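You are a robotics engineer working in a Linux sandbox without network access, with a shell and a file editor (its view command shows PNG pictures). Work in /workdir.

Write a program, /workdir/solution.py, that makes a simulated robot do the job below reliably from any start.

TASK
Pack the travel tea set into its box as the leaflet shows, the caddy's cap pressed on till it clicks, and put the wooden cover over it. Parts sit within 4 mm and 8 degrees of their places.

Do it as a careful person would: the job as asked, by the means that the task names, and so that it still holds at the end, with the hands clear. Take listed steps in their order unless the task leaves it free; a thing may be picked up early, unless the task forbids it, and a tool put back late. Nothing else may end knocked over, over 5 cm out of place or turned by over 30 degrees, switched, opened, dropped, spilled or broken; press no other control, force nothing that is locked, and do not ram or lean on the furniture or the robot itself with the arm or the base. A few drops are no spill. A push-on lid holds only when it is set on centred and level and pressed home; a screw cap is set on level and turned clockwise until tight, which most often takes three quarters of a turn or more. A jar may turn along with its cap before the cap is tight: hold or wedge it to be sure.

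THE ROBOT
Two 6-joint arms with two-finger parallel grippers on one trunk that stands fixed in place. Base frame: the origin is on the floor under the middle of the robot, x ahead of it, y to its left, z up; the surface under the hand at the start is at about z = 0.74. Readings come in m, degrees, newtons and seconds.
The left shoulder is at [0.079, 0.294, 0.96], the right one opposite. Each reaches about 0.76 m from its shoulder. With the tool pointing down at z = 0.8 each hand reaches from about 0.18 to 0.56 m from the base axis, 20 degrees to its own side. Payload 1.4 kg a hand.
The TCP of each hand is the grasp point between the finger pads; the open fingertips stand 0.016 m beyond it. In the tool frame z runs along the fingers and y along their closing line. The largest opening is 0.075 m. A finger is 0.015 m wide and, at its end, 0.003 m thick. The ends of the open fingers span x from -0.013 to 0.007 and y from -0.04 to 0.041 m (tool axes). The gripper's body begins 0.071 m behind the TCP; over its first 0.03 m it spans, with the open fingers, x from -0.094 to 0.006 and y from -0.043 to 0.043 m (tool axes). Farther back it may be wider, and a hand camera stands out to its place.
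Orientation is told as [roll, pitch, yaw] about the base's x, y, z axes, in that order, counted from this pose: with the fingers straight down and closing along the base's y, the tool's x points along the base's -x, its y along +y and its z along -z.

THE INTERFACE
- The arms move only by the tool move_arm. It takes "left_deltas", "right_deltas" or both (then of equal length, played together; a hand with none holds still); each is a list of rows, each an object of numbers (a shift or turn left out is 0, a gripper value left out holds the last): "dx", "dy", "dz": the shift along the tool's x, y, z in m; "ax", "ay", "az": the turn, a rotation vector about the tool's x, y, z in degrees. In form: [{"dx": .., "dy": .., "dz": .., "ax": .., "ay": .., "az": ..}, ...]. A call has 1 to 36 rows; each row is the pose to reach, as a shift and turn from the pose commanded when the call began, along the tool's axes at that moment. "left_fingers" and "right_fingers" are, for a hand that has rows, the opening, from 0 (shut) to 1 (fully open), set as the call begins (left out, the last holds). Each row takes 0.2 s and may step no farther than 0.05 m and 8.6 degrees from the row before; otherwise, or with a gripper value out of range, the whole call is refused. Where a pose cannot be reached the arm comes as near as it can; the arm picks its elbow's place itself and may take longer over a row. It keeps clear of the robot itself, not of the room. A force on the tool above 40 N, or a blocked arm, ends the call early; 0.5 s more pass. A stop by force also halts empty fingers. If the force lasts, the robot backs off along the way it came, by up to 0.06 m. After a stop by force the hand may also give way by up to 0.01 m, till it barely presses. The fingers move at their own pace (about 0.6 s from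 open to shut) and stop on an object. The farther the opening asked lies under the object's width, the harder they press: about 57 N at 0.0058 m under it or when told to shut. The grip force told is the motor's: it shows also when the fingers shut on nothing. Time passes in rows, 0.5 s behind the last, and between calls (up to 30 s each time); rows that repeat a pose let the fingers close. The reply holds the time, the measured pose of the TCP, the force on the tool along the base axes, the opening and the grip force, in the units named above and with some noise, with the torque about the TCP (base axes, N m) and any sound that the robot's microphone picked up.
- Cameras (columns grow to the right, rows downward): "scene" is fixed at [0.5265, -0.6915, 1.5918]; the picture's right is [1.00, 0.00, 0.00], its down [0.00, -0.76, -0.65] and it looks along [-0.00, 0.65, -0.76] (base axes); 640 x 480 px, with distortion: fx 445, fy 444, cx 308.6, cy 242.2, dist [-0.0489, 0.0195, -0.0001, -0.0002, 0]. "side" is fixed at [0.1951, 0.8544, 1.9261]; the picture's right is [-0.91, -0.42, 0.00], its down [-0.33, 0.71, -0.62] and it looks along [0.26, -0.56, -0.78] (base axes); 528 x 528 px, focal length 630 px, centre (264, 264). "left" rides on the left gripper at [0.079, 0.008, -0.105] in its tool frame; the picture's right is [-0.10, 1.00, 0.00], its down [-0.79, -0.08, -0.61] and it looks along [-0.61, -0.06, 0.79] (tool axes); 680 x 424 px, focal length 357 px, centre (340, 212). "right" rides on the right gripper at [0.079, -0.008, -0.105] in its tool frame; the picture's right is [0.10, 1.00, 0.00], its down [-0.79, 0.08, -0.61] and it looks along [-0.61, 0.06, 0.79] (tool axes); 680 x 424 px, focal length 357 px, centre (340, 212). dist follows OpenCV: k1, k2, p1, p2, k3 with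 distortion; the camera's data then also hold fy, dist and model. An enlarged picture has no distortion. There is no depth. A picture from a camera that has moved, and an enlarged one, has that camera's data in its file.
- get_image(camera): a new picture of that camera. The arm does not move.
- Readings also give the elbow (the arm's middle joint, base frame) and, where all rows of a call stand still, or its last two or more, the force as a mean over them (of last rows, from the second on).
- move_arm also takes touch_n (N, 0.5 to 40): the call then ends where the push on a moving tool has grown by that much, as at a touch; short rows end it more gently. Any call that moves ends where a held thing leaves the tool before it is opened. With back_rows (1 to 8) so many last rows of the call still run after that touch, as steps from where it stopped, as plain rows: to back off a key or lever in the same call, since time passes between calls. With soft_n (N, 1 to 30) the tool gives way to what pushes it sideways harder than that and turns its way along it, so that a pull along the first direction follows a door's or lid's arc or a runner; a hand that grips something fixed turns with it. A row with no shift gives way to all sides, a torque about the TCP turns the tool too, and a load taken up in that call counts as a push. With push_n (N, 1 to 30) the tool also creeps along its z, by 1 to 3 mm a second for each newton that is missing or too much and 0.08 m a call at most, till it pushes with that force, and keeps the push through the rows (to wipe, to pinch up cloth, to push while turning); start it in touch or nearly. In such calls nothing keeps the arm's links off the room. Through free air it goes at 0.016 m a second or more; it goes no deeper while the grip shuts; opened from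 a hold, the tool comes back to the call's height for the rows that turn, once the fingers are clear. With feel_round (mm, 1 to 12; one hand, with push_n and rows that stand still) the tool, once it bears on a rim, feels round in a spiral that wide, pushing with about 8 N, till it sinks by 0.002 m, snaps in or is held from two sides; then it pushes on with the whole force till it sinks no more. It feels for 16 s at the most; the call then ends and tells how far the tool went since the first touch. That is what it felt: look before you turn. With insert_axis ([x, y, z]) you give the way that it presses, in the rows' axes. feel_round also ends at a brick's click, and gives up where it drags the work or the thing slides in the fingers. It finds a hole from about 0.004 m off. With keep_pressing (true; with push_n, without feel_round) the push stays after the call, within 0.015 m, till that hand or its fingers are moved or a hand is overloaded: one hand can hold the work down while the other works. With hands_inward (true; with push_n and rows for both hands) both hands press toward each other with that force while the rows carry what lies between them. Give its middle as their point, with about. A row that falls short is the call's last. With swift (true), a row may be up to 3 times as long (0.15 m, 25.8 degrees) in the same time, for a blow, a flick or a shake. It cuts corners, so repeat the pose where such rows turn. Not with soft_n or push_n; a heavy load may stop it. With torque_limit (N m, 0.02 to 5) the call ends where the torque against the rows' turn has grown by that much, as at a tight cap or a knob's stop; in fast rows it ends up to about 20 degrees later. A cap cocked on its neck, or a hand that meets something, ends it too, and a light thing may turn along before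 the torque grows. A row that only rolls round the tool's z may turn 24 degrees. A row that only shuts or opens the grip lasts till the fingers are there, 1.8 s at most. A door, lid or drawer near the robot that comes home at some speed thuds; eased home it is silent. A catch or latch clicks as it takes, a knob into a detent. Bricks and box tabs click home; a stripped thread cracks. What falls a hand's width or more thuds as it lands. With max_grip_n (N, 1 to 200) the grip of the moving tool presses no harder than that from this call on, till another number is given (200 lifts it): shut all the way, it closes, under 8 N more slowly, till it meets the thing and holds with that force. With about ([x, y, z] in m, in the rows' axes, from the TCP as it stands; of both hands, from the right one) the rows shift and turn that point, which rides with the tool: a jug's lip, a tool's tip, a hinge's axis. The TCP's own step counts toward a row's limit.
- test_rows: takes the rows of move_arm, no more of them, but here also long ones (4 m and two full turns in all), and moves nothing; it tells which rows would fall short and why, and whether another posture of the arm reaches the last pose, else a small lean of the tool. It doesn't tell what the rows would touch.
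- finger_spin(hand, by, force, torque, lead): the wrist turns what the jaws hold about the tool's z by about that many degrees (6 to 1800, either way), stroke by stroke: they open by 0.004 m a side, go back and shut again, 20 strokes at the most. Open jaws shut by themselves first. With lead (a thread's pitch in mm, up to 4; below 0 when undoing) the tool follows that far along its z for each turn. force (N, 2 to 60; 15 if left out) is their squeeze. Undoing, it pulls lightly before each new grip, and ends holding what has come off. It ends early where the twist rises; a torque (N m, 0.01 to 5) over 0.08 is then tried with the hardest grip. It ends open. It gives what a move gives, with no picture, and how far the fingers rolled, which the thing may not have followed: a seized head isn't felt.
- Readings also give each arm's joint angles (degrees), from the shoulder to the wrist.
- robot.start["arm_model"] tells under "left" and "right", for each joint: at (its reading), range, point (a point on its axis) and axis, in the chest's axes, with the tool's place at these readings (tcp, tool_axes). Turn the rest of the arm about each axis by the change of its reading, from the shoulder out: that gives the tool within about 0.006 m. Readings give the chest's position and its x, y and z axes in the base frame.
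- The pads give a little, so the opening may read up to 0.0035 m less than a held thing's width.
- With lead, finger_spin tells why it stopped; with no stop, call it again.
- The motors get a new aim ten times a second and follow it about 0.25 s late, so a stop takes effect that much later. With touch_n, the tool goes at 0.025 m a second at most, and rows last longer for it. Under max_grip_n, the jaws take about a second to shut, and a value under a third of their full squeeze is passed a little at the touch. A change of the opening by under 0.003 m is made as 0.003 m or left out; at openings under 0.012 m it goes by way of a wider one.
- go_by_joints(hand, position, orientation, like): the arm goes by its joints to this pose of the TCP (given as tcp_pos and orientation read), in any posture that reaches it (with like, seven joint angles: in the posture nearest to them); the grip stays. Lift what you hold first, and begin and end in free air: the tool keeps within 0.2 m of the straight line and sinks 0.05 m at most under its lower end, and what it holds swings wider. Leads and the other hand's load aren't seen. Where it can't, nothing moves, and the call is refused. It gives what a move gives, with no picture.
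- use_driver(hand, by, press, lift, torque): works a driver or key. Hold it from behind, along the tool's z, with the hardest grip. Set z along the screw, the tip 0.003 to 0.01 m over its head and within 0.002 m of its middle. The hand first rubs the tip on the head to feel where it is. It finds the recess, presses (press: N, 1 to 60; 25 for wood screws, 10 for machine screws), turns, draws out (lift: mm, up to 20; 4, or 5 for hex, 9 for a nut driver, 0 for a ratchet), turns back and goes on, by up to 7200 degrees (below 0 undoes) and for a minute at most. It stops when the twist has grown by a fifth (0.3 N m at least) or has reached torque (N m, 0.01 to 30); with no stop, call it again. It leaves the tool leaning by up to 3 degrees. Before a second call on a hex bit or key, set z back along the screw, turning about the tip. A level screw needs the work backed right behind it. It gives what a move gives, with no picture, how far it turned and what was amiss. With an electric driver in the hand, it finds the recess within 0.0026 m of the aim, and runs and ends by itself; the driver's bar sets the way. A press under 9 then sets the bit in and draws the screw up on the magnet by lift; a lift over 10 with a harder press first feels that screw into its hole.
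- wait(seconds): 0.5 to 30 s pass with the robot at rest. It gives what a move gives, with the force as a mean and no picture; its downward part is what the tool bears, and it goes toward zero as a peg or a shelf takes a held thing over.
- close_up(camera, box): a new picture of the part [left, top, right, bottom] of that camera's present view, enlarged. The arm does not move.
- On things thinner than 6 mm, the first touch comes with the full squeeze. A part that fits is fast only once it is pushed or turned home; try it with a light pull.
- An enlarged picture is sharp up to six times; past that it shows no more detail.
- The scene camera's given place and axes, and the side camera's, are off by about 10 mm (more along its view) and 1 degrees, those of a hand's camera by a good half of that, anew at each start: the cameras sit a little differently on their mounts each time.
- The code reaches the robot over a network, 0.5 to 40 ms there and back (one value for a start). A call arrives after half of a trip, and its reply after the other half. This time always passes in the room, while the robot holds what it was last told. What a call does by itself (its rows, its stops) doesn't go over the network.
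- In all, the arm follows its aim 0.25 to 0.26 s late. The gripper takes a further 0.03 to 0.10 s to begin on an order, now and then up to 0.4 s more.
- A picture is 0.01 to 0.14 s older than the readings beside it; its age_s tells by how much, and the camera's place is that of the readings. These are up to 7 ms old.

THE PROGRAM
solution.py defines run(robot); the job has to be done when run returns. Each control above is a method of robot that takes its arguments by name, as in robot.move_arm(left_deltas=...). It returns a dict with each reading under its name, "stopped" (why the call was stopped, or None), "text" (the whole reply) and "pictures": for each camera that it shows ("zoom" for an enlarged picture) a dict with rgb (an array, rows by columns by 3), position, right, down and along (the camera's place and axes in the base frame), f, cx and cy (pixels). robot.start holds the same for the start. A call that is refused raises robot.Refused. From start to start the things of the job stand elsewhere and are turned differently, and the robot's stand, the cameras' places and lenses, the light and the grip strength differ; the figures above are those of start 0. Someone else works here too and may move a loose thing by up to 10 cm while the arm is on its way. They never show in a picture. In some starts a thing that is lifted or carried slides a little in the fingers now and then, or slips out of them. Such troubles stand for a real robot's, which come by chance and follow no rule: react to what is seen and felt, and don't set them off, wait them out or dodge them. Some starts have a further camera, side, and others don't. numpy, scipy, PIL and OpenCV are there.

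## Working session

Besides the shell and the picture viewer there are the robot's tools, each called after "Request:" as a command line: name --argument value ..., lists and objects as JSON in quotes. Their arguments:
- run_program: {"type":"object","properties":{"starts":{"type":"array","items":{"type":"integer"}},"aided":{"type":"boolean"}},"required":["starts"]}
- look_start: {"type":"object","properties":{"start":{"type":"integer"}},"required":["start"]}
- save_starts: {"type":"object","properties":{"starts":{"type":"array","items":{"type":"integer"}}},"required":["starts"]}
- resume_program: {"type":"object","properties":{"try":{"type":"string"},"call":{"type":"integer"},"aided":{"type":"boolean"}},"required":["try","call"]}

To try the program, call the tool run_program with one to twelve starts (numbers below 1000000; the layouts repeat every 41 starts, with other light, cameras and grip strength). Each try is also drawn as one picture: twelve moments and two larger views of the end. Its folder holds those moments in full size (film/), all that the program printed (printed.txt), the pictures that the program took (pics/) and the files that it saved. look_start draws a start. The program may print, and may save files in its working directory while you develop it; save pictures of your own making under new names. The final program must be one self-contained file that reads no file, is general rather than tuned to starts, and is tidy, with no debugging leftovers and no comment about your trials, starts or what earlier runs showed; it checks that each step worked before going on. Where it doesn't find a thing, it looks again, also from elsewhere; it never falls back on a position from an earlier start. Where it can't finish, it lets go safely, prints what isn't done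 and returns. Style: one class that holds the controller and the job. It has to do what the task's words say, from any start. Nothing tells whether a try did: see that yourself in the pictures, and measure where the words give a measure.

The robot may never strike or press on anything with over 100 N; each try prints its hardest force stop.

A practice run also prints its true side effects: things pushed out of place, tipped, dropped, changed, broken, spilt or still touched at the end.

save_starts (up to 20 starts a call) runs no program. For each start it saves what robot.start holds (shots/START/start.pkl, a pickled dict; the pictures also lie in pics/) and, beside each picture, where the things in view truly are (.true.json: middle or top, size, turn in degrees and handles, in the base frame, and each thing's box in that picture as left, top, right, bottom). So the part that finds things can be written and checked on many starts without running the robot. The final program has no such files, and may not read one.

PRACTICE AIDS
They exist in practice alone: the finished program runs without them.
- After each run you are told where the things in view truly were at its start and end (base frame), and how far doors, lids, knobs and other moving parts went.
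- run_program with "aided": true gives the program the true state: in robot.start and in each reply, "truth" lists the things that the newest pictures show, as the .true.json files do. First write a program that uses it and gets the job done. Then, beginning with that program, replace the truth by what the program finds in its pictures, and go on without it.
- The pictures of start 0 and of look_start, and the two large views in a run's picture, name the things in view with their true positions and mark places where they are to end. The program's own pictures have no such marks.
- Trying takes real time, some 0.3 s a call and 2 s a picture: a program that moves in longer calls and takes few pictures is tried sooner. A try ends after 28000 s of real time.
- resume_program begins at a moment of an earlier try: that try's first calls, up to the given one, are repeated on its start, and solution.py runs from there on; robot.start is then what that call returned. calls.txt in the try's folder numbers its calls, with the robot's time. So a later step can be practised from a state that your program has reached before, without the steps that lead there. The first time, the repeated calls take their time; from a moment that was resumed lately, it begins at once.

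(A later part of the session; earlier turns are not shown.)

```bash
cd /workdir; wc -l src/*.py tools/*.py; cat src/f_job.py | sed -n 1,520p
```

```text
    91 src/a_geom.py
   106 src/b_shapebits.py
   137 src/c_models.py
   234 src/d_vision.py
    76 src/e_kin.py
   730 src/f_job.py
    22 tools/armfit.py
    34 tools/armfit2.py
    63 tools/boxfit.py
    11 tools/covertest.py
    69 tools/devtail.py
    29 tools/dv.py
     8 tools/ed.py
    23 tools/finger.py
    53 tools/finger2.py
    59 tools/fitshapes.py
    28 tools/hooks.py
    35 tools/kin.py
    41 tools/lab.py
    17 tools/lib.py
    16 tools/miss.py
    15 tools/mont.py
    26 tools/p1.py
    38 tools/p2.py
    28 tools/plantest.py
    13 tools/refit.py
    50 tools/shapes_p.py
    57 tools/vis.py
  2109 total


# --------------------------------------------------------------------- job

TABLE, TRAY, ABOVE_PARTS = 0.74, 0.744, 0.822
SIGHT = unit(np.array([-0.45, 0, 0.89]))

# For each joint: how far it trails its command, and the smallest step worth asking of it.
FRICTION = np.array([0.17, 0.66, 0.36, 0.33, 0.27, 0.25]) * DEG
LEAST_STEP = np.array([0.04, 0.08, 0.08, 0.08, 0.2, 0.2]) * DEG
BACKLASH = np.array([0.13, 0, 0, 0, 0.04, 0.12]) * DEG

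# How each thing is held: height and width where the pads meet it, how far that spot
# lies behind the fingertips, the opening before, all in mm, and the squeeze in N.
GRASPS = {kind: Record(height=height * MM, width=width * MM, bite=bite * MM, opening=opening * MM, force=force)
          for kind, (height, width, bite, opening, force) in dict(
              bowl=(49, 64, 13, 75, 25), lid=(25, 18, 8, 40, 25), jug=(61, 56, 14, 75, 25), cup=(31, 50, 9, 68, 20),
              caddy=(39, 46, 13, 64, 30), cap=(11, 46, 6, 62, 40), tongs=(15, 16, 6, 36, 20),
              cover=(BAR_HEIGHT, 12, 16, 24, 200)).items()}

# Where each thing sits on its base, the height at which it enters, the play there
# and how far above its seat it is let go, in mm.
SEATS = {pair: Record(frame=pose(np.r_[spot, height] * MM), depth=(entry - height) * MM, play=play * MM, rest=rest * MM)
         for pair, (spot, height, entry, play, rest) in {
             ("bowl", "box"): (HOLES["bowl"][0], SLAB_TOP, FOAM_TOP, 3, -1),
             ("lid", "bowl"): ((0, 0), 44, 50, 2, -1),
             ("jug", "box"): (HOLES["jug"][0], SLAB_TOP, FOAM_TOP, 2.5, -1),
             ("cup", "box"): (HOLES["cup"][0], SLAB_TOP, FOAM_TOP, 3, -1),
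             ("cup", "cup"): ((0, 0), 10, 32, 3, 2.5),
             ("caddy", "box"): (HOLES["caddy"][0], SLAB_TOP, FOAM_TOP, 1.4, -1),
             ("cap", "caddy"): ((0, 0), 49.4, 59.5, 1.4, -1),
             ("tongs", "box"): (CRADLE, FOAM_TOP, CRADLE_TOP, 2.4, -1),
             ("cover", "box"): ((0, 0), SLAB_TOP, FOAM_TOP, 2, -4)}.items()}

LEAFLET = [("bowl", "box"), ("lid", "bowl"), ("jug", "box"), ("cup", "box"), *[("cup", "cup")] * 3,
           ("caddy", "box"), ("cap", "caddy"), ("tongs", "box"), ("cover", "box")]
RELEASE = 12 * MM
KEYED = ("jug", "tongs", "cover")
GOOD_FIT = dict(box=0.7, cover=0.6, bowl=0.5, lid=0.55, jug=0.5, cup=0.45, caddy=0.55, cap=0.55, tongs=0.6)


def pad_spot(grasp):
    """The point between the pads, in the tool frame, that is to meet the thing."""
    return np.array([0.35 * MM, 0, 14.4 * MM]) - grasp.bite * np.array([0.36, 0, 0.93])


class Trouble(Exception):
    """A step didn't work out."""


class BoxMoved(Trouble):
    """The box isn't where it was last seen."""


class Thing:
    """What is known of one object; home is where it was found, base what it is packed on."""

    def __init__(self, kind, frame):
        self.kind, self.shape, self.frame, self.home, self.base = kind, SHAPES[kind], frame, frame, None
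        self.turn_sigma = 3 if kind in ("tongs", "cover") else 0.01


class Packer:
    """Drives the two arms and packs the box."""

    def __init__(self, robot):
        self.robot = robot
        self.arms = [self.make_arm("left", 1), self.make_arm("right", -1)]
        self.box = Thing("box", upright((0.49, -0.05, TABLE)))
        self.things = []
        self.sightings = []
        self.spots = []
        self.watching = None
        self.clicked = False
        self.reply = robot.start
        self.note()

    # ---- the arms

    def make_arm(self, hand, side):
        chain = read_arm(self.robot.start, hand)
        mount = inverse(chain.tool) @ camera_of(self.robot.start["pictures"][hand])
        return Record(hand=hand, side=side, chain=chain, told_mount=mount, mount=mount, errors=np.zeros(12),
                      angles=chain.zero, command=chain.zero, slack=np.zeros(6), sag=np.zeros(6), load=None, grip=None)

    def note(self):
        for arm in self.arms:
            angles, position, orientation, arm.width = (
                self.reply[f"{arm.hand}_{name}"] for name in ("joint angles", "tcp_pos", "orientation", "width"))
            told = pose(position, Rotation.from_euler("xyz", orientation, degrees=True).as_matrix() * [-1, 1, -1])
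            self.track(arm, np.array(angles)[JOINTS] * DEG, 0.03 * DEG, told, 0.04 * DEG)

    def track(self, arm, angles, angle_noise, told, turn_noise):
        """Blends joint readings and a told pose, and works out where the tool really is."""
        frames, effects = forward(arm.chain, angles)
        weights = 1 / np.repeat([0.12 * MM, turn_noise], 3)
        slopes, misses = effects[0] * weights[:, None], pose_errors(told[None], frames)[0] * weights
        angles = angles + np.linalg.solve(slopes.T @ slopes + np.eye(6) / angle_noise ** 2, slopes.T @ misses)
        arm.slack = np.clip(arm.slack + angles - arm.angles, -BACKLASH, BACKLASH)
        arm.angles = angles
        arm.tool = true_tools(arm.chain, angles - arm.slack, arm.errors)[0]
        if arm.load:
            arm.load.frame = arm.tool @ arm.grip

    def solve(self, arm, tools, margin=1.5 * DEG):
        """Joint angles that really bring the tool to these poses, and the distance left to each."""
        offsets, flange = arm.errors[:6], nudged(np.eye(4), arm.errors[6:])
        limits = arm.chain.limits + [margin, -margin] + offsets[:, None]
        angles, left = backward(arm.chain, np.array(tools) @ inverse(flange), limits, arm.angles + offsets)
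        return angles - offsets, left

    def send(self, arm, commands, opening=None, **options):
        """Commands rows of joint angles."""
        rows = [arm.command]
        for command in np.clip(commands, *(arm.chain.limits + np.array([0.3, -0.3]) * DEG).T):
            step = difference(*forward(arm.chain, [rows[-1], command])[0])
            pieces = 1 + int(max(np.linalg.norm(step[:3]) / 0.04, np.linalg.norm(step[3:]) / (7 * DEG)))
            rows += list(np.linspace(rows[-1], command, pieces + 1)[1:])
        if opening is not None:
            options[f"{arm.hand}_fingers"] = float(np.clip(opening / OPENING, 0, 1))
        for first in range(0, len(rows) - 1, 36):
            start, *aims = forward(arm.chain, rows[first:first + 37])[0]
            steps = [difference(start, aim) / np.repeat([1, DEG], 3) for aim in aims]
            deltas = [dict(zip(("dx", "dy", "dz", "ax", "ay", "az"), map(float, step))) for step in steps]
            self.reply = self.robot.move_arm(**{f"{arm.hand}_deltas": deltas}, **options)
            self.note()
            self.clicked |= any(sound in self.reply.get("heard", "") for sound in ("snap", "click"))
            arm.command = rows[first + len(aims)]
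            if self.reply["stopped"]:
                arm.command = arm.angles
                raise Trouble(f"the {arm.hand} arm stopped: {self.reply['stopped']}")

    def drive(self, arm, path, opening=None, touching=False):
        """Takes the joints along a path, leading each by its friction and backlash."""
        before, last, slack = arm.angles, arm.angles - arm.slack, arm.slack
        trailing = np.clip(arm.command - arm.angles - arm.sag, -FRICTION - 0.1 * DEG, FRICTION + 0.1 * DEG)
        lead, heading, commands = np.zeros(6), np.zeros(6), []
        for angles in path:
            way = np.sign(angles - last) * (np.abs(angles - last) > np.where(heading, 0.02 * DEG, LEAST_STEP))
            lead = np.where(way, way * np.maximum(FRICTION, way * trailing * (len(path) < 9)), lead)
            last, heading = np.where(way, angles, last), np.where(way, way, heading)
            slack = np.where(way, way * BACKLASH, slack)
            commands.append(last + slack + arm.sag + lead)
        self.send(arm, commands + commands[-1:], opening)
        surprise = arm.command - arm.angles - arm.sag - lead
        if touching:
            return
        if np.abs(surprise).max() > 3.5 * DEG:
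            arm.command = arm.angles
            raise Trouble(f"the {arm.hand} arm fell short")
        usual = np.clip(surprise, -0.4 * DEG, 0.4 * DEG)
        arm.sag = arm.sag + surprise - usual + 0.3 * usual * (heading != 0)

    def move(self, arm, *goals, pace=0.012, touching=False):
        """Moves the tool along straight lines through the goals."""
        path, left = self.solve(arm, glide(arm.tool, goals, pace))
        if left[-1] > 3 * MM or left.max() > 15 * MM:
            raise Trouble(f"the {arm.hand} arm can't reach there")
        self.drive(arm, path, touching=touching)

    def lower(self, arm, depth, touching=False):
        self.move(arm, shifted(arm.tool, -depth * UP), pace=0.005, touching=touching)

    def lift(self, arm, height):
        self.move(arm, shifted(arm.tool, height * UP))

    def set_fingers(self, arm, opening, force=200):
        self.send(arm, [arm.command], opening, max_grip_n=force)

    def clearance(self, arm, tools, width, skip=(), load=None):
        """How far hand and load keep from the table and the things, at each of the tool poses."""
        fingers = finger_points(width)
        if load:
            fingers = np.vstack([fingers, carry(arm.grip, load.shape.edges[::3, :3])])
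        tools = np.array(tools)
        points = np.vstack([fingers, BULK]) @ tools[:, :3, :3].transpose(0, 2, 1) + tools[:, None, :3, 3]
        gaps = points[..., 2] - np.r_[np.full(len(fingers), TRAY - 15 * MM), np.full(len(BULK), TRAY + 12 * MM)]
        for shape, frame in self.bodies(arm.load, *skip):
            gaps = np.minimum(gaps, shape.body(carry(inverse(frame), points)))
        return gaps.min(1)

    def bodies(self, *skip):
        return [(thing.shape, thing.frame) for thing in self.things if thing not in skip]

    def travel(self, arm, goal, opening=None):
        self.take_turn(arm)
        self.drive(arm, self.route(arm, goal, max(arm.width, opening or 0)), opening)

    def route(self, arm, goal, width):
        """A path that goes up, across and down, no higher than is needed to clear everything."""
        if self.solve(arm, [goal])[1][0] > 3 * MM:
            raise Trouble(f"the {arm.hand} arm can't reach there")
        ends = [arm.tool, goal]
        room = min(0.018, *self.clearance(arm, ends, width, load=arm.load) - 2 * MM)
        for level in min(end[2, 3] for end in ends) + np.arange(0, 0.25, 0.012):
            corners = [shifted(end, max(0, level - end[2, 3]) * UP) for end in ends]
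            across = true_tools(arm.chain, self.solve(arm, glide(corners[0], corners[1:], 0.015))[0], arm.errors)
            if self.clearance(arm, across, width, load=arm.load).min() > max(room, 0.018 if level < 0.95 else 0):
                way = [corner for corner, end in zip(corners, ends) if corner[2, 3] > end[2, 3] + MM]
                return self.solve(arm, glide(arm.tool, [*way, goal], 0.028))[0]
        raise Trouble(f"the {arm.hand} arm finds no free way")

    def park(self, arm):
        aside = tool_pose((0.29, arm.side * 0.45, 0.96), 10 * DEG, arm.side * 25 * DEG)
        self.drive(arm, self.route(arm, aside, arm.width))

    def take_turn(self, arm):
        """Gets the other arm out of this one's way."""
        other = self.other(arm)
        if other is not self.watching and (other.tool[0, 3] > 0.33 or other.side * other.tool[1, 3] < 0.4):
            self.park(other)

    def other(self, arm):
        return self.arms[arm is self.arms[0]]

    def nearer(self, point):
        return self.arms[int(point[1] < 0)]

    def bearing(self, arm, point):
        x, y, _ = point - arm.chain.points[0]
        return np.arctan2(y, x)

    # ---- looking

    def look(self, arm, zoom=None, times=3):
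        """A view from the hand's camera; zoom is a point to enlarge so many times."""
        if arm is self.watching:
            zoom, times = self.box.frame[:3, 3] + 0.04 * UP, 1.6
        if zoom is None:
            picture = self.robot.get_image(camera=arm.hand)["pictures"][arm.hand]
        else:
            whole = make_view(self.robot.start["pictures"][arm.hand], arm.tool @ arm.mount)
            half = whole.centre / times
            middle = np.clip(project(whole, zoom), half, 2 * whole.centre - half)
            window = [float(value) for value in (*(middle - half), *(middle + half))]
            picture = self.robot.close_up(camera=arm.hand, box=window)["pictures"]["zoom"]
        self.track(arm, arm.angles, 0.3 * DEG, camera_of(picture) @ inverse(arm.told_mount), 0.02 * DEG)
        view = make_view(picture, arm.tool @ arm.mount)
        hide_hand(view, arm.tool, arm.width)
        return view

    def look_at(self, arm, point, distance, tilt=0, swing=0, roll=0):
        """Looks at a point, with the fingers shut, from as steeply above as the arm can; in degrees."""
        heading = self.bearing(arm, point) + swing * DEG
        tools = [tool_pose((0, 0, 0), angle * DEG, heading, roll * DEG) for angle in range(tilt, 56, 4)]
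        tools = [shifted(tool, point - carry(tool, arm.told_mount[:3, 3] + distance * SIGHT)) for tool in tools]
        tools = [shifted(tool, max(0, ABOVE_PARTS + 0.03 - tool[2, 3]) * UP) for tool in tools]
        usable = (self.solve(arm, tools, 6 * DEG)[1] < MM) & (self.clearance(arm, tools, OPENING) > 0.02)
        if not usable.any():
            raise Trouble(f"the {arm.hand} hand finds no place to look from")
        self.travel(arm, tools[usable.argmax()], 0.0)
        return self.look(arm)

    def measure(self, view, thing, sigma, *guesses, reaches=(14, 9, 6, 4, 3, 2.5)):
        """The thing's pose in the view, if it is near where it is expected or near a guess."""
        return settle(view, thing.shape, guesses or [thing.frame], sigma, self.bodies(thing), reaches)

    # ---- calibration

    def calibrate(self):
        for arm in self.arms:
            arm.mount, quality = fit_mount(self.robot.start["pictures"][arm.hand], arm.told_mount, arm.width)
            self.park(arm)
            if quality < 0.7:
                picture = self.robot.get_image(camera=arm.hand)["pictures"][arm.hand]
                arm.mount, quality = fit_mount(picture, arm.told_mount, arm.width)
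            if quality < 0.6:
                raise Trouble(f"the {arm.hand} camera doesn't make out its fingers")
        self.persist(self.calibrate_arms, 3)
        self.box.home = self.box.frame
        self.things.append(self.box)

    def calibrate_arms(self):
        self.sightings = []
        for arm in self.arms:
            self.add_sighting(arm, self.seek_box(arm))
            for distance, tilt, swing, roll in ((0.32, 20, -40, 0), (0.3, 34, -15, 0), (0.3, 34, 20, 0),
                                                (0.33, 0, 40, 0), (0.31, 20, 0, -40), (0.31, 20, 0, 40)):
                view = self.look_at(arm, self.box.frame[:3, 3], distance, tilt, swing, roll)
                match = self.spot_box(view, self.box.frame, 0.05)
                if match:
                    self.add_sighting(arm, match)
            if sum(sighting.arm is arm for sighting in self.sightings) < 5:
                raise Trouble(f"the {arm.hand} camera got too few views of the box")

    def seek_box(self, arm):
        for shift in ((0, 0, 0), (0, 0.1, 0), (0, -0.1, 0), (-0.08, 0, 0)):
            guess = shifted(self.box.frame, shift)
            match = self.spot_box(self.look_at(arm, guess[:3, 3], 0.38, 12), guess, 0.16)
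            if match:
                return match
        raise Trouble("the box is nowhere to be seen")

    def spot_box(self, view, guess, span):
        model, sigma = self.box.shape, spread(30, 30, 5, 8)
        packed = [(thing.shape, inverse(self.box.frame) @ thing.frame) for thing in self.things if thing.base]
        match = best_fit([view], model, [guess], sigma)
        if match.quality < 0.9:
            places = search(view, model, guess, span, np.arange(-18, 19, 6) * DEG, 4.0, count=4)
            match = best_fit([view], model, places, sigma, reaches=(24, 18, 14, 10, 7, 5, 4, 3, 2.5))
            leaning = [nudged(match.frame, np.array([0, 0, 0, x, y, 0]) * DEG) for x in (-3, 0, 3) for y in (-3, 0, 3)]
            others = [(shape, match.frame @ place) for shape, place in packed]
            match = best_fit([view], model, leaning, sigma, others)
        return match if match.quality > (0.7 if packed else 0.82) and match.seen > 0.4 else None

    def add_sighting(self, arm, match):
        """Finds the joint and flange errors of both arms, and the box, that explain all sightings."""
        self.sightings.append(Record(arm=arm, angles=arm.angles - arm.slack, tool=inverse(match.frame) @ arm.tool))
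        prior, noise = np.r_[np.full(6, 3 * DEG), spread(3, 3, 1.5, 1.5)], spread(0.7, 0.7, 0.15, 0.2)

        def box_at(values):
            return upright((*values[24:26], TABLE), values[26])

        def misses(values):
            rows = [values[:24] / np.tile(prior, 2)]
            for each, errors in zip(self.arms, values[:24].reshape(2, 12)):
                own = [sighting for sighting in self.sightings if sighting.arm is each]
                if own:
                    seen = box_at(values) @ np.array([sighting.tool for sighting in own])
                    rows.append(pose_errors(seen, true_tools(each.chain, [s.angles for s in own], errors)) / noise)
            return np.concatenate([row.ravel() for row in rows])
        values = np.r_[self.arms[0].errors, self.arms[1].errors, self.box.frame[:2, 3], yaw_of(self.box.frame)]
        result = least_squares(misses, values, x_scale=0.01)
        if np.abs(result.fun).max() > 5:
            self.box.frame = levelled(match.frame, TABLE)
            raise Trouble("the views of the box don't agree")
        self.box.frame = box_at(result.x)
        for each, errors in zip(self.arms, result.x[:24].reshape(2, 12)):
            each.errors = errors
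            each.tool = true_tools(each.chain, each.angles - each.slack, errors)[0]

    # ---- finding the parts

    def loose(self, *kinds):
        return [thing for thing in self.things if thing.kind in kinds and not thing.base]

    def missing(self):
        """The kinds of parts of which fewer are known than the leaflet shows."""
        kinds = [kind for kind, _ in LEAFLET[:-1]]
        return [kind for kind in dict.fromkeys(kinds)
                if sum(thing.kind == kind for thing in self.things) < kinds.count(kind)]

    def survey(self, spots, distance=0.36):
        """Looks round each spot in turn until all parts are known."""
        for spot in spots:
            if self.missing():
                arm = self.nearer(spot - self.box.frame[:3, 3])
                self.find_parts(arm, self.look_at(arm, spot + (0.015, 0, 0.02), distance), spot)

    def find_parts(self, arm, view, spot):
        finds = []
        for kind in self.missing():
            yaws = np.arange(-24, 25, 6) * DEG if kind == "tongs" else (0,)
            for place in search(view, SHAPES[kind], upright(spot), 0.16, yaws, 2.5, self.bodies(), 8 if kind == "cup" else 3):
                match = fit([view], SHAPES[kind], place, spread(8, 2, 0.5, 8), self.bodies())
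                if match.quality > 0.6 * GOOD_FIT[kind] and match.seen > 0.4:
                    finds.append((match.quality * match.count, Thing(kind, levelled(match.frame, spot[2]))))
        for _, thing in sorted(finds, key=lambda find: -find[0]):
            if thing.kind in self.missing() and not any(overlap(thing, other) for other in self.things):
                close = self.look(arm, zoom=carry(thing.frame, thing.shape.height / 2 * UP))
                match = self.measure(close, thing, spread(4, 2, 0.5, 4))
                if match.quality > GOOD_FIT[thing.kind] and match.seen > 0.4:
                    thing.frame = thing.home = levelled(match.frame, spot[2])
                    self.things.append(thing)

    def find_cover(self):
        arm = self.nearer(self.box.frame[:3, 3])
        for shift, swing in (((0.22, 0, 0), 0), ((0.22, 0, 0), -25 * arm.side), ((0.25, 0.1, 0), 0), ((0.25, -0.1, 0), 0)):
            guess = shifted(self.box.frame, shift)
            view = self.look_at(arm, guess[:3, 3] + 0.06 * UP, 0.42, 12, swing)
            places = search(view, SHAPES["cover"], guess, 0.12, np.arange(-18, 19, 6) * DEG, 3.0, self.bodies(), 5)
            match = best_fit([view], SHAPES["cover"], places, spread(15, 3, 0.6, 8), self.bodies())
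            if match.quality > GOOD_FIT["cover"] and match.seen > 0.5:
                self.things.append(Thing("cover", levelled(match.frame, TABLE)))
                return
        raise Trouble("the cover is nowhere to be seen")

    def refresh(self, view):
        """Forgets a loose thing near the camera that has gone from its place."""
        for thing in self.loose(*GRASPS):
            if np.linalg.norm(thing.frame[:3, 3] - view.camera[:3, 3]) < 0.33:
                match = self.measure(view, thing, spread(4, 2, 1, 4))
                if match.seen > 0.7 and match.quality < 0.45 * GOOD_FIT[thing.kind]:
                    self.lose(thing)

    def lose(self, thing):
        self.things.remove(thing)
        self.spots.insert(0, np.r_[thing.frame[:2, 3], TRAY])
        raise Trouble(f"the {thing.kind} isn't where it was")

    def read_spout(self, arm, jug):
        """Turns the jug's frame to where its spout points."""
        middle = carry(jug.frame, 0.05 * UP)
        for swing in (0, 30, -30):
            self.look_at(arm, middle, 0.26, 0, swing)
            view = self.look(arm, zoom=middle)
            match = self.measure(view, jug, spread(4, 2, 1, 0.01), reaches=(30, 20, 14, 9, 6, 4, 3, 2.5))
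            if match.quality < GOOD_FIT["jug"]:
                self.lose(jug)
            yaw, score = spout_yaw(view, match.frame, self.bodies(jug))
            if score > 7:
                jug.frame = jug.frame @ upright((0, 0, 0), yaw)
                return
        raise Trouble("the jug's spout can't be made out")

    # ---- planning

    def merits(self, arm, tools, width, skip):
        """Rates tool poses by room, reach and comfort; those below zero won't do."""
        tools = np.array(tools)
        outward = unit((tools[:, :3, 3] - arm.chain.points[0]) * [1, 1, 0])
        angles, left = self.solve(arm, tools, 5 * DEG)
        stretch = self.solve(arm, shifted(tools, 0.07 * UP + 0.015 * outward), 5 * DEG)[1]
        room = np.minimum(*(self.clearance(arm, shifted(tools, height * UP), width, skip) for height in (0, 0.02)))
        merit = 50 + np.minimum(room, 0.014) / MM - stretch / MM - 0.03 * np.abs(angles[:, 5]) / DEG
        return np.where((left < MM) & (room > 2 * MM), merit, -100)

    def plan(self, thing, base):
        """The arm, and the tool's pose in the thing's frame, that suit both ends of the move."""
        grasp, seat = GRASPS[thing.kind], base.frame @ SEATS[thing.kind, base.kind].frame
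        turns = dict(jug=[*range(-135, -40, 10), *range(45, 140, 10)], tongs=[-90, 90]).get(thing.kind, range(-180, 180, 12))
        tilts = np.arange(14, 63, 4)
        holds = [tool_pose(grasp.height * UP, tilt * DEG, turn_ * DEG) @ pose(-pad_spot(grasp)) for tilt in tilts for turn_ in turns]
        options = []
        for arm in self.arms:
            if max(np.linalg.norm(end[:2, 3] - arm.chain.points[0, :2]) for end in (thing.frame, seat)) < 0.72:
                taking = self.merits(arm, thing.frame @ holds, grasp.opening, [thing]).reshape(len(tilts), -1)
                setting = self.merits(arm, seat @ holds, grasp.width + RELEASE, [thing, base]).reshape(len(tilts), -1)
                if thing.kind not in KEYED:
                    setting = setting.max(1, keepdims=True)
                merit = np.where(np.minimum(taking, setting) > 0, taking + setting - 0.15 * tilts[:, None], 0)
                options.append((merit.max(), arm, holds[merit.argmax()]))
        merit, arm, hold = max(options, key=lambda option: option[0], default=(0, None, None))
        if merit <= 0:
            raise Trouble(f"no hand can take the {thing.kind} to its place")
        return arm, hold

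    def plan_cover(self, cover):
        """The arm, and the hold on the bar from the side, that suit both ends of the move."""
        grasp, seat = GRASPS["cover"], self.box.frame @ SEATS["cover", "box"].frame
        choices = [(tilt, skew, roll) for tilt in range(32, 75, 3) for skew in range(-32, 33, 8) for roll in (-90, 90)]
        holds = [tool_pose(grasp.height * UP, tilt * DEG, 0, roll * DEG) @ pose(rotation=turn([0, skew * DEG, 0]))
                 @ pose(-pad_spot(grasp)) for tilt, skew, roll in choices]
        options = []
        for arm in self.arms:
            taking, setting = cover.frame @ holds, seat @ holds
            outward = unit((cover.frame[:3, 3] - arm.chain.points[0]) * [1, 1, 0])
            needed = [shifted(taking, 0.004 * outward), shifted(taking, 0.04 * UP), setting, shifted(setting, 0.1 * UP)]
            reach = np.max([self.solve(arm, tools, 5 * DEG)[1] for tools in needed], 0)
            stretch = self.solve(arm, shifted(taking, 0.1 * UP + 0.02 * outward), 10 * DEG)[1]
            room = self.clearance(arm, taking, grasp.opening)
            merit = 50 + np.minimum(room, 0.007) / MM * 3 - stretch / MM - np.abs(choices) @ [0.15, 0.1, 0]
            merit = np.where((reach < MM) & (room > 2 * MM), np.maximum(merit, 1), 0)
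            options.append((merit.max(), arm, holds[merit.argmax()]))
        merit, arm, hold = max(options, key=lambda option: option[0])
        if merit <= 0:
            raise Trouble("no hand can take the cover to its place")
        return arm, hold

    def seat_yaw(self, arm, base):
        """How the load is to be turned on its base: as the leaflet shows, or as suits the arm."""
        thing = arm.load
        if thing.kind in KEYED:
            return 0
        seat = base.frame @ SEATS[thing.kind, base.kind].frame
        yaws = np.arange(-180, 180, 6) * DEG
        tools = [seat @ upright((0, 0, 0), yaw) @ inverse(arm.grip) for yaw in yaws]
        merits = self.merits(arm, tools, arm.width + RELEASE, [base])
        if merits.max() < 0:
            raise Trouble(f"the {thing.kind} can't be set down as it is held")
        return yaws[merits.argmax()]

    # ---- picking and placing

    def pick(self, arm, thing, hold):
        grasp = GRASPS[thing.kind]
        if thing.kind == "cover":
            way, clear, high = -(thing.frame @ hold)[:3, 2], grasp.bite + 0.018, grasp.bite + 0.045
        else:
            way, clear = UP, thing.shape.height - grasp.height + grasp.bite + 0.01
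            high = max(clear + 0.015, ABOVE_PARTS + grasp.bite - thing.frame[2, 3] - grasp.height)
        self.travel(arm, shifted(thing.frame @ hold, high * way + 0.005 * UP), grasp.opening)
        view = self.look(arm)
        self.refresh(view)
        self.follow(view, thing)
        self.move(arm, shifted(thing.frame @ hold, clear * way))
        for _ in range(3):
            self.follow(self.look(arm), thing)
            goal = thing.frame @ hold
            self.move(arm, shifted(goal, clear * way), goal, pace=0.007)
            if np.linalg.norm(arm.tool[:3, 3] - goal[:3, 3]) < 3 * MM:
                break
            self.move(arm, shifted(arm.tool, clear * way))
        else:
            raise Trouble(f"the fingers don't get round the {thing.kind}")
        self.set_fingers(arm, 0, grasp.force)
        if not -7 * MM < arm.width - grasp.width < 4 * MM:
            self.let_go(arm, thing)
            raise Trouble(f"the {thing.kind} isn't gripped")
        arm.load, arm.grip, thing.base = thing, inverse(arm.tool) @ thing.frame, None
        arm.grip = shifted(arm.grip, [0, -carry(arm.grip, grasp.height * UP)[1], 0])
        self.lift(arm, 0.02)
        self.see_load(arm, self.look(arm))

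    def follow(self, view, thing):
        match = self.measure(view, thing, spread(4, 2.5, 1.5, thing.turn_sigma))
        if match.quality < GOOD_FIT[thing.kind]:
            self.lose(thing)
        thing.frame = match.frame if lean_of(match.frame) > 4 * DEG else levelled(match.frame, match.frame[2, 3])

    def see_load(self, arm, view):
        """Measures how the load sits in the fingers, where it may have slid."""
        thing = arm.load
        if arm.width < GRASPS[thing.kind].width - 9 * MM:
            arm.load = None
            self.lose(thing)
        sigma = spread(3, 3, 3, thing.turn_sigma)
        match = self.measure(view, thing, sigma)
        if match.quality < GOOD_FIT[thing.kind] + 0.1:
            slid = [shifted(nudged(arm.tool, np.array([0, 0, 0, 0, angle * DEG, 0])) @ arm.grip, -drop * MM * UP)
```

```bash
cd /workdir; cat src/f_job.py | sed -n 520,740p
```

```text
            slid = [shifted(nudged(arm.tool, np.array([0, 0, 0, 0, angle * DEG, 0])) @ arm.grip, -drop * MM * UP)
                    for angle in (-12, 0, 12) for drop in (0, 5, 10)]
            match = self.measure(view, thing, sigma, thing.frame, *slid)
        if match.quality < GOOD_FIT[thing.kind]:
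            raise Trouble(f"the {thing.kind} can't be made out in the fingers")
        thing.frame, arm.grip = match.frame, inverse(arm.tool) @ match.frame

    def see_base(self, view, base):
        """Where the base is in this view, and the correction that the box shows for the view."""
        match = self.measure(view, self.box, spread(3, 2, 0.5, 0.7))
        if match.quality < GOOD_FIT["box"]:
            raise BoxMoved("the box isn't where it was")
        correction = match.frame @ inverse(self.box.frame)
        if base is not self.box:
            match = self.measure(view, base, spread(1, 0.7, 0.7, 0.01), correction @ base.frame, reaches=(6, 4, 3, 2.5))
        return match.frame if match.quality > GOOD_FIT[base.kind] else correction @ base.frame, correction

    def follow_box(self, match):
        """Takes the box, and all that is packed in it, to be where it has now been seen."""
        if not match:
            raise Trouble("the box is out of sight")
        change = levelled(match.frame, TABLE) @ inverse(self.box.frame)
        for thing in self.things:
            if thing.base or thing is self.box:
                thing.frame = change @ thing.frame

    def deliver(self, arm, base, eye):
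        """Places the load, and goes after the box if that has been moved."""
        try:
            self.place(arm, base, eye)
        except BoxMoved:
            self.lift(arm, 0.06 * (eye is arm))
            self.follow_box(self.spot_box(self.look(eye), self.box.frame, 0.12))
            self.place(arm, base, eye)

    def place(self, arm, base, eye):
        """Brings the load over its seat and lowers it, watched by the camera of the arm eye."""
        thing = arm.load
        seat = SEATS[thing.kind, base.kind]
        spot = seat.frame @ upright((0, 0, 0), self.seat_yaw(arm, base))
        above = seat.depth + (0.075 if thing.kind == "cover" else 0.022)
        self.travel(arm, shifted(base.frame @ spot, above * UP) @ inverse(arm.grip))
        for attempt in range(16):
            view = self.look(eye)
            self.see_load(arm, view)
            target = self.see_base(view, base)[0] @ spot
            miss = difference(target, thing.frame)
            gap, lean = miss[2] - seat.depth, np.linalg.norm(miss[3:5])
            twist = abs(miss[5]) * thing.shape.radius * (thing.kind in KEYED)
            if miss[2] < max(seat.rest, 0) + 2 * MM and lean * thing.shape.radius < 2.5 * MM:
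                return
            if thing.kind == "cap" and gap < -2 * MM:
                return
            allowed = seat.play * (0.55 + 0.04 * attempt)
            straight = lean < 2 * DEG and lean * thing.shape.radius < 2 * MM and twist < 0.7 * allowed
            if straight and np.hypot(np.linalg.norm(miss[:2]), twist) < allowed and -MM < gap < 5 * MM:
                self.insert(arm, seat, gap)
                continue
            hover = shifted(target, (seat.depth + 2.5 * MM) * UP)
            goal = shifted(arm.tool, hover[:3, 3] - thing.frame[:3, 3]) if straight else hover @ inverse(arm.grip)
            raised = [shifted(arm.tool, (0.012 - gap) * UP)] * bool(gap < 0.008)
            self.move(arm, *raised, shifted(goal, 0.012 * UP), goal, pace=0.006)
        raise Trouble(f"the {thing.kind} doesn't go into its place")

    def insert(self, arm, seat, gap):
        """Lowers the load onto its seat, unless it lands on the edge."""
        entry = arm.tool[2, 3] - gap
        self.lower(arm, gap + min(6 * MM, seat.depth + MM), touching=True)
        rest = arm.tool[2, 3] - (entry - seat.depth) - seat.rest
        if entry - arm.tool[2, 3] > 2.5 * MM and rest > 1.5 * MM:
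            self.lower(arm, rest, touching=True)

    def let_go(self, arm, thing):
        arm.load = None
        self.set_fingers(arm, GRASPS[thing.kind].width + RELEASE)
        self.withdraw(arm)

    def withdraw(self, arm):
        """Draws the fingers off a thing: upward, or backward where they lie one over the other."""
        self.move(arm, shifted(arm.tool, 0.035 * (-arm.tool[:3, 2] if abs(arm.tool[2, 1]) > 0.45 else UP)))

    def put_back(self, arm):
        thing = arm.load
        self.lift(arm, 0.03)
        self.travel(arm, shifted(thing.home @ inverse(arm.grip), 0.012 * UP))
        self.lower(arm, 0.013, touching=True)
        self.let_go(arm, thing)
        thing.frame = thing.home

    def inspect(self, view, thing, base):
        """Checks that a thing sits in its place."""
        frame, correction = self.see_base(view, base)
        seat = frame @ SEATS[thing.kind, base.kind].frame
        guesses = [upright(seat[:3, 3], yaw_of(thing.frame)), thing.frame]
        match = self.measure(view, thing, spread(3, 3, 3, thing.turn_sigma), *guesses)
        thing.base = None
        if match.quality < GOOD_FIT[thing.kind]:
            self.lose(thing)
        thing.frame = inverse(correction) @ match.frame
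        miss = difference(seat, match.frame)
        askew = np.linalg.norm(miss[3:5]) > 5 * DEG or (thing.kind in KEYED and abs(miss[5]) > 6 * DEG)
        if askew or np.linalg.norm(miss[:2]) > 3.3 * MM or abs(miss[2]) > 2.5 * MM:
            raise Trouble(f"the {thing.kind} doesn't sit in its place")
        thing.base = base

    # ---- the job

    def next_step(self):
        """The kind of thing that the leaflet packs next and what it goes on, or None."""
        top = dict(box=self.box)
        for kind, base in LEAFLET:
            packed = [thing for thing in self.things if thing.kind == kind and thing.base is top[base]]
            if not packed:
                return kind, top[base]
            top[kind] = packed[0]
        return None

    def take_stock(self):
        if not self.loose("cover"):
            self.find_cover()
        beside = np.r_[self.box.home[:2, 3], TRAY]
        self.survey(self.spots + [beside + shift for shift in ((0, -0.3, 0), (0, 0.3, 0))])
        self.spots = []
        if self.missing():
            raise Trouble(f"no {self.missing()[0]} is to be seen")

    def pack(self, kind, base):
        thing = min(self.loose(kind), key=lambda thing: np.linalg.norm(thing.frame[:2, 3] - base.frame[:2, 3]))
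        if kind == "jug":
            self.read_spout(self.nearer(thing.frame[:3, 3] - self.box.frame[:3, 3]), thing)
        arm, hold = self.plan(thing, base)
        self.pick(arm, thing, hold)
        self.clicked = False
        self.deliver(arm, base, arm)
        if kind == "cap":
            self.press_cap(arm)
            thing.base = base
            self.let_go(arm, thing)
        else:
            self.let_go(arm, thing)
            if kind == "jug":
                self.read_spout(arm, thing)
            self.inspect(self.look(arm), thing, base)

    def press_cap(self, arm):
        """Presses harder and harder till the cap clicks, then eases off."""
        start = arm.tool
        for depth in np.arange(18, 75, 8) * MM:
            if not self.clicked:
                self.drive(arm, self.solve(arm, [shifted(start, -depth * UP)] * 2)[0], touching=True)
        self.send(arm, [arm.angles + arm.sag] * 2)
        if not self.clicked:
            raise Trouble("the cap doesn't click")

    def put_on_cover(self):
        cover = self.loose("cover")[0]
        arm, hold = self.plan_cover(cover)
        eye = self.other(arm)
        self.look_at(eye, self.box.frame[:3, 3] + 0.05 * UP, 0.45, 28, -eye.side * 25)
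        self.watching = eye
        self.pick(arm, cover, hold)
        self.deliver(arm, self.box, eye)
        self.let_go(arm, cover)
        self.inspect(self.look(eye), cover, self.box)
        self.watching = None

    def advance(self):
        self.take_stock()
        kind, base = self.next_step()
        if kind == "cover":
            self.put_on_cover()
        else:
            self.pack(kind, base)

    def free_hands(self):
        self.watching = None
        for arm in self.arms:
            if arm.load and arm.width > GRASPS[arm.load.kind].width - 9 * MM:
                self.put_back(arm)
            arm.load = None
            if self.clearance(arm, [arm.tool], 0)[0] < 5 * MM:
                self.withdraw(arm)

    def recover(self):
        self.free_hands()
        self.follow_box(self.seek_box(min(self.arms, key=lambda arm: np.linalg.norm(arm.tool[:3, 3] - self.box.frame[:3, 3]))))

    def persist(self, step, tries, remedy=None):
        for attempt in range(tries):
            try:
                if attempt and remedy:
                    remedy()
                return step()
            except Trouble as trouble:
                if attempt == tries - 1:
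                    raise
                print(f"Trying again, as {trouble}.")

    def work(self):
        while self.next_step():
            self.persist(self.advance, 5, self.recover)
        for arm in self.arms:
            self.park(arm)

    def run(self):
        self.calibrate()
        self.work()


def run(robot):
    Packer(robot).run()
```

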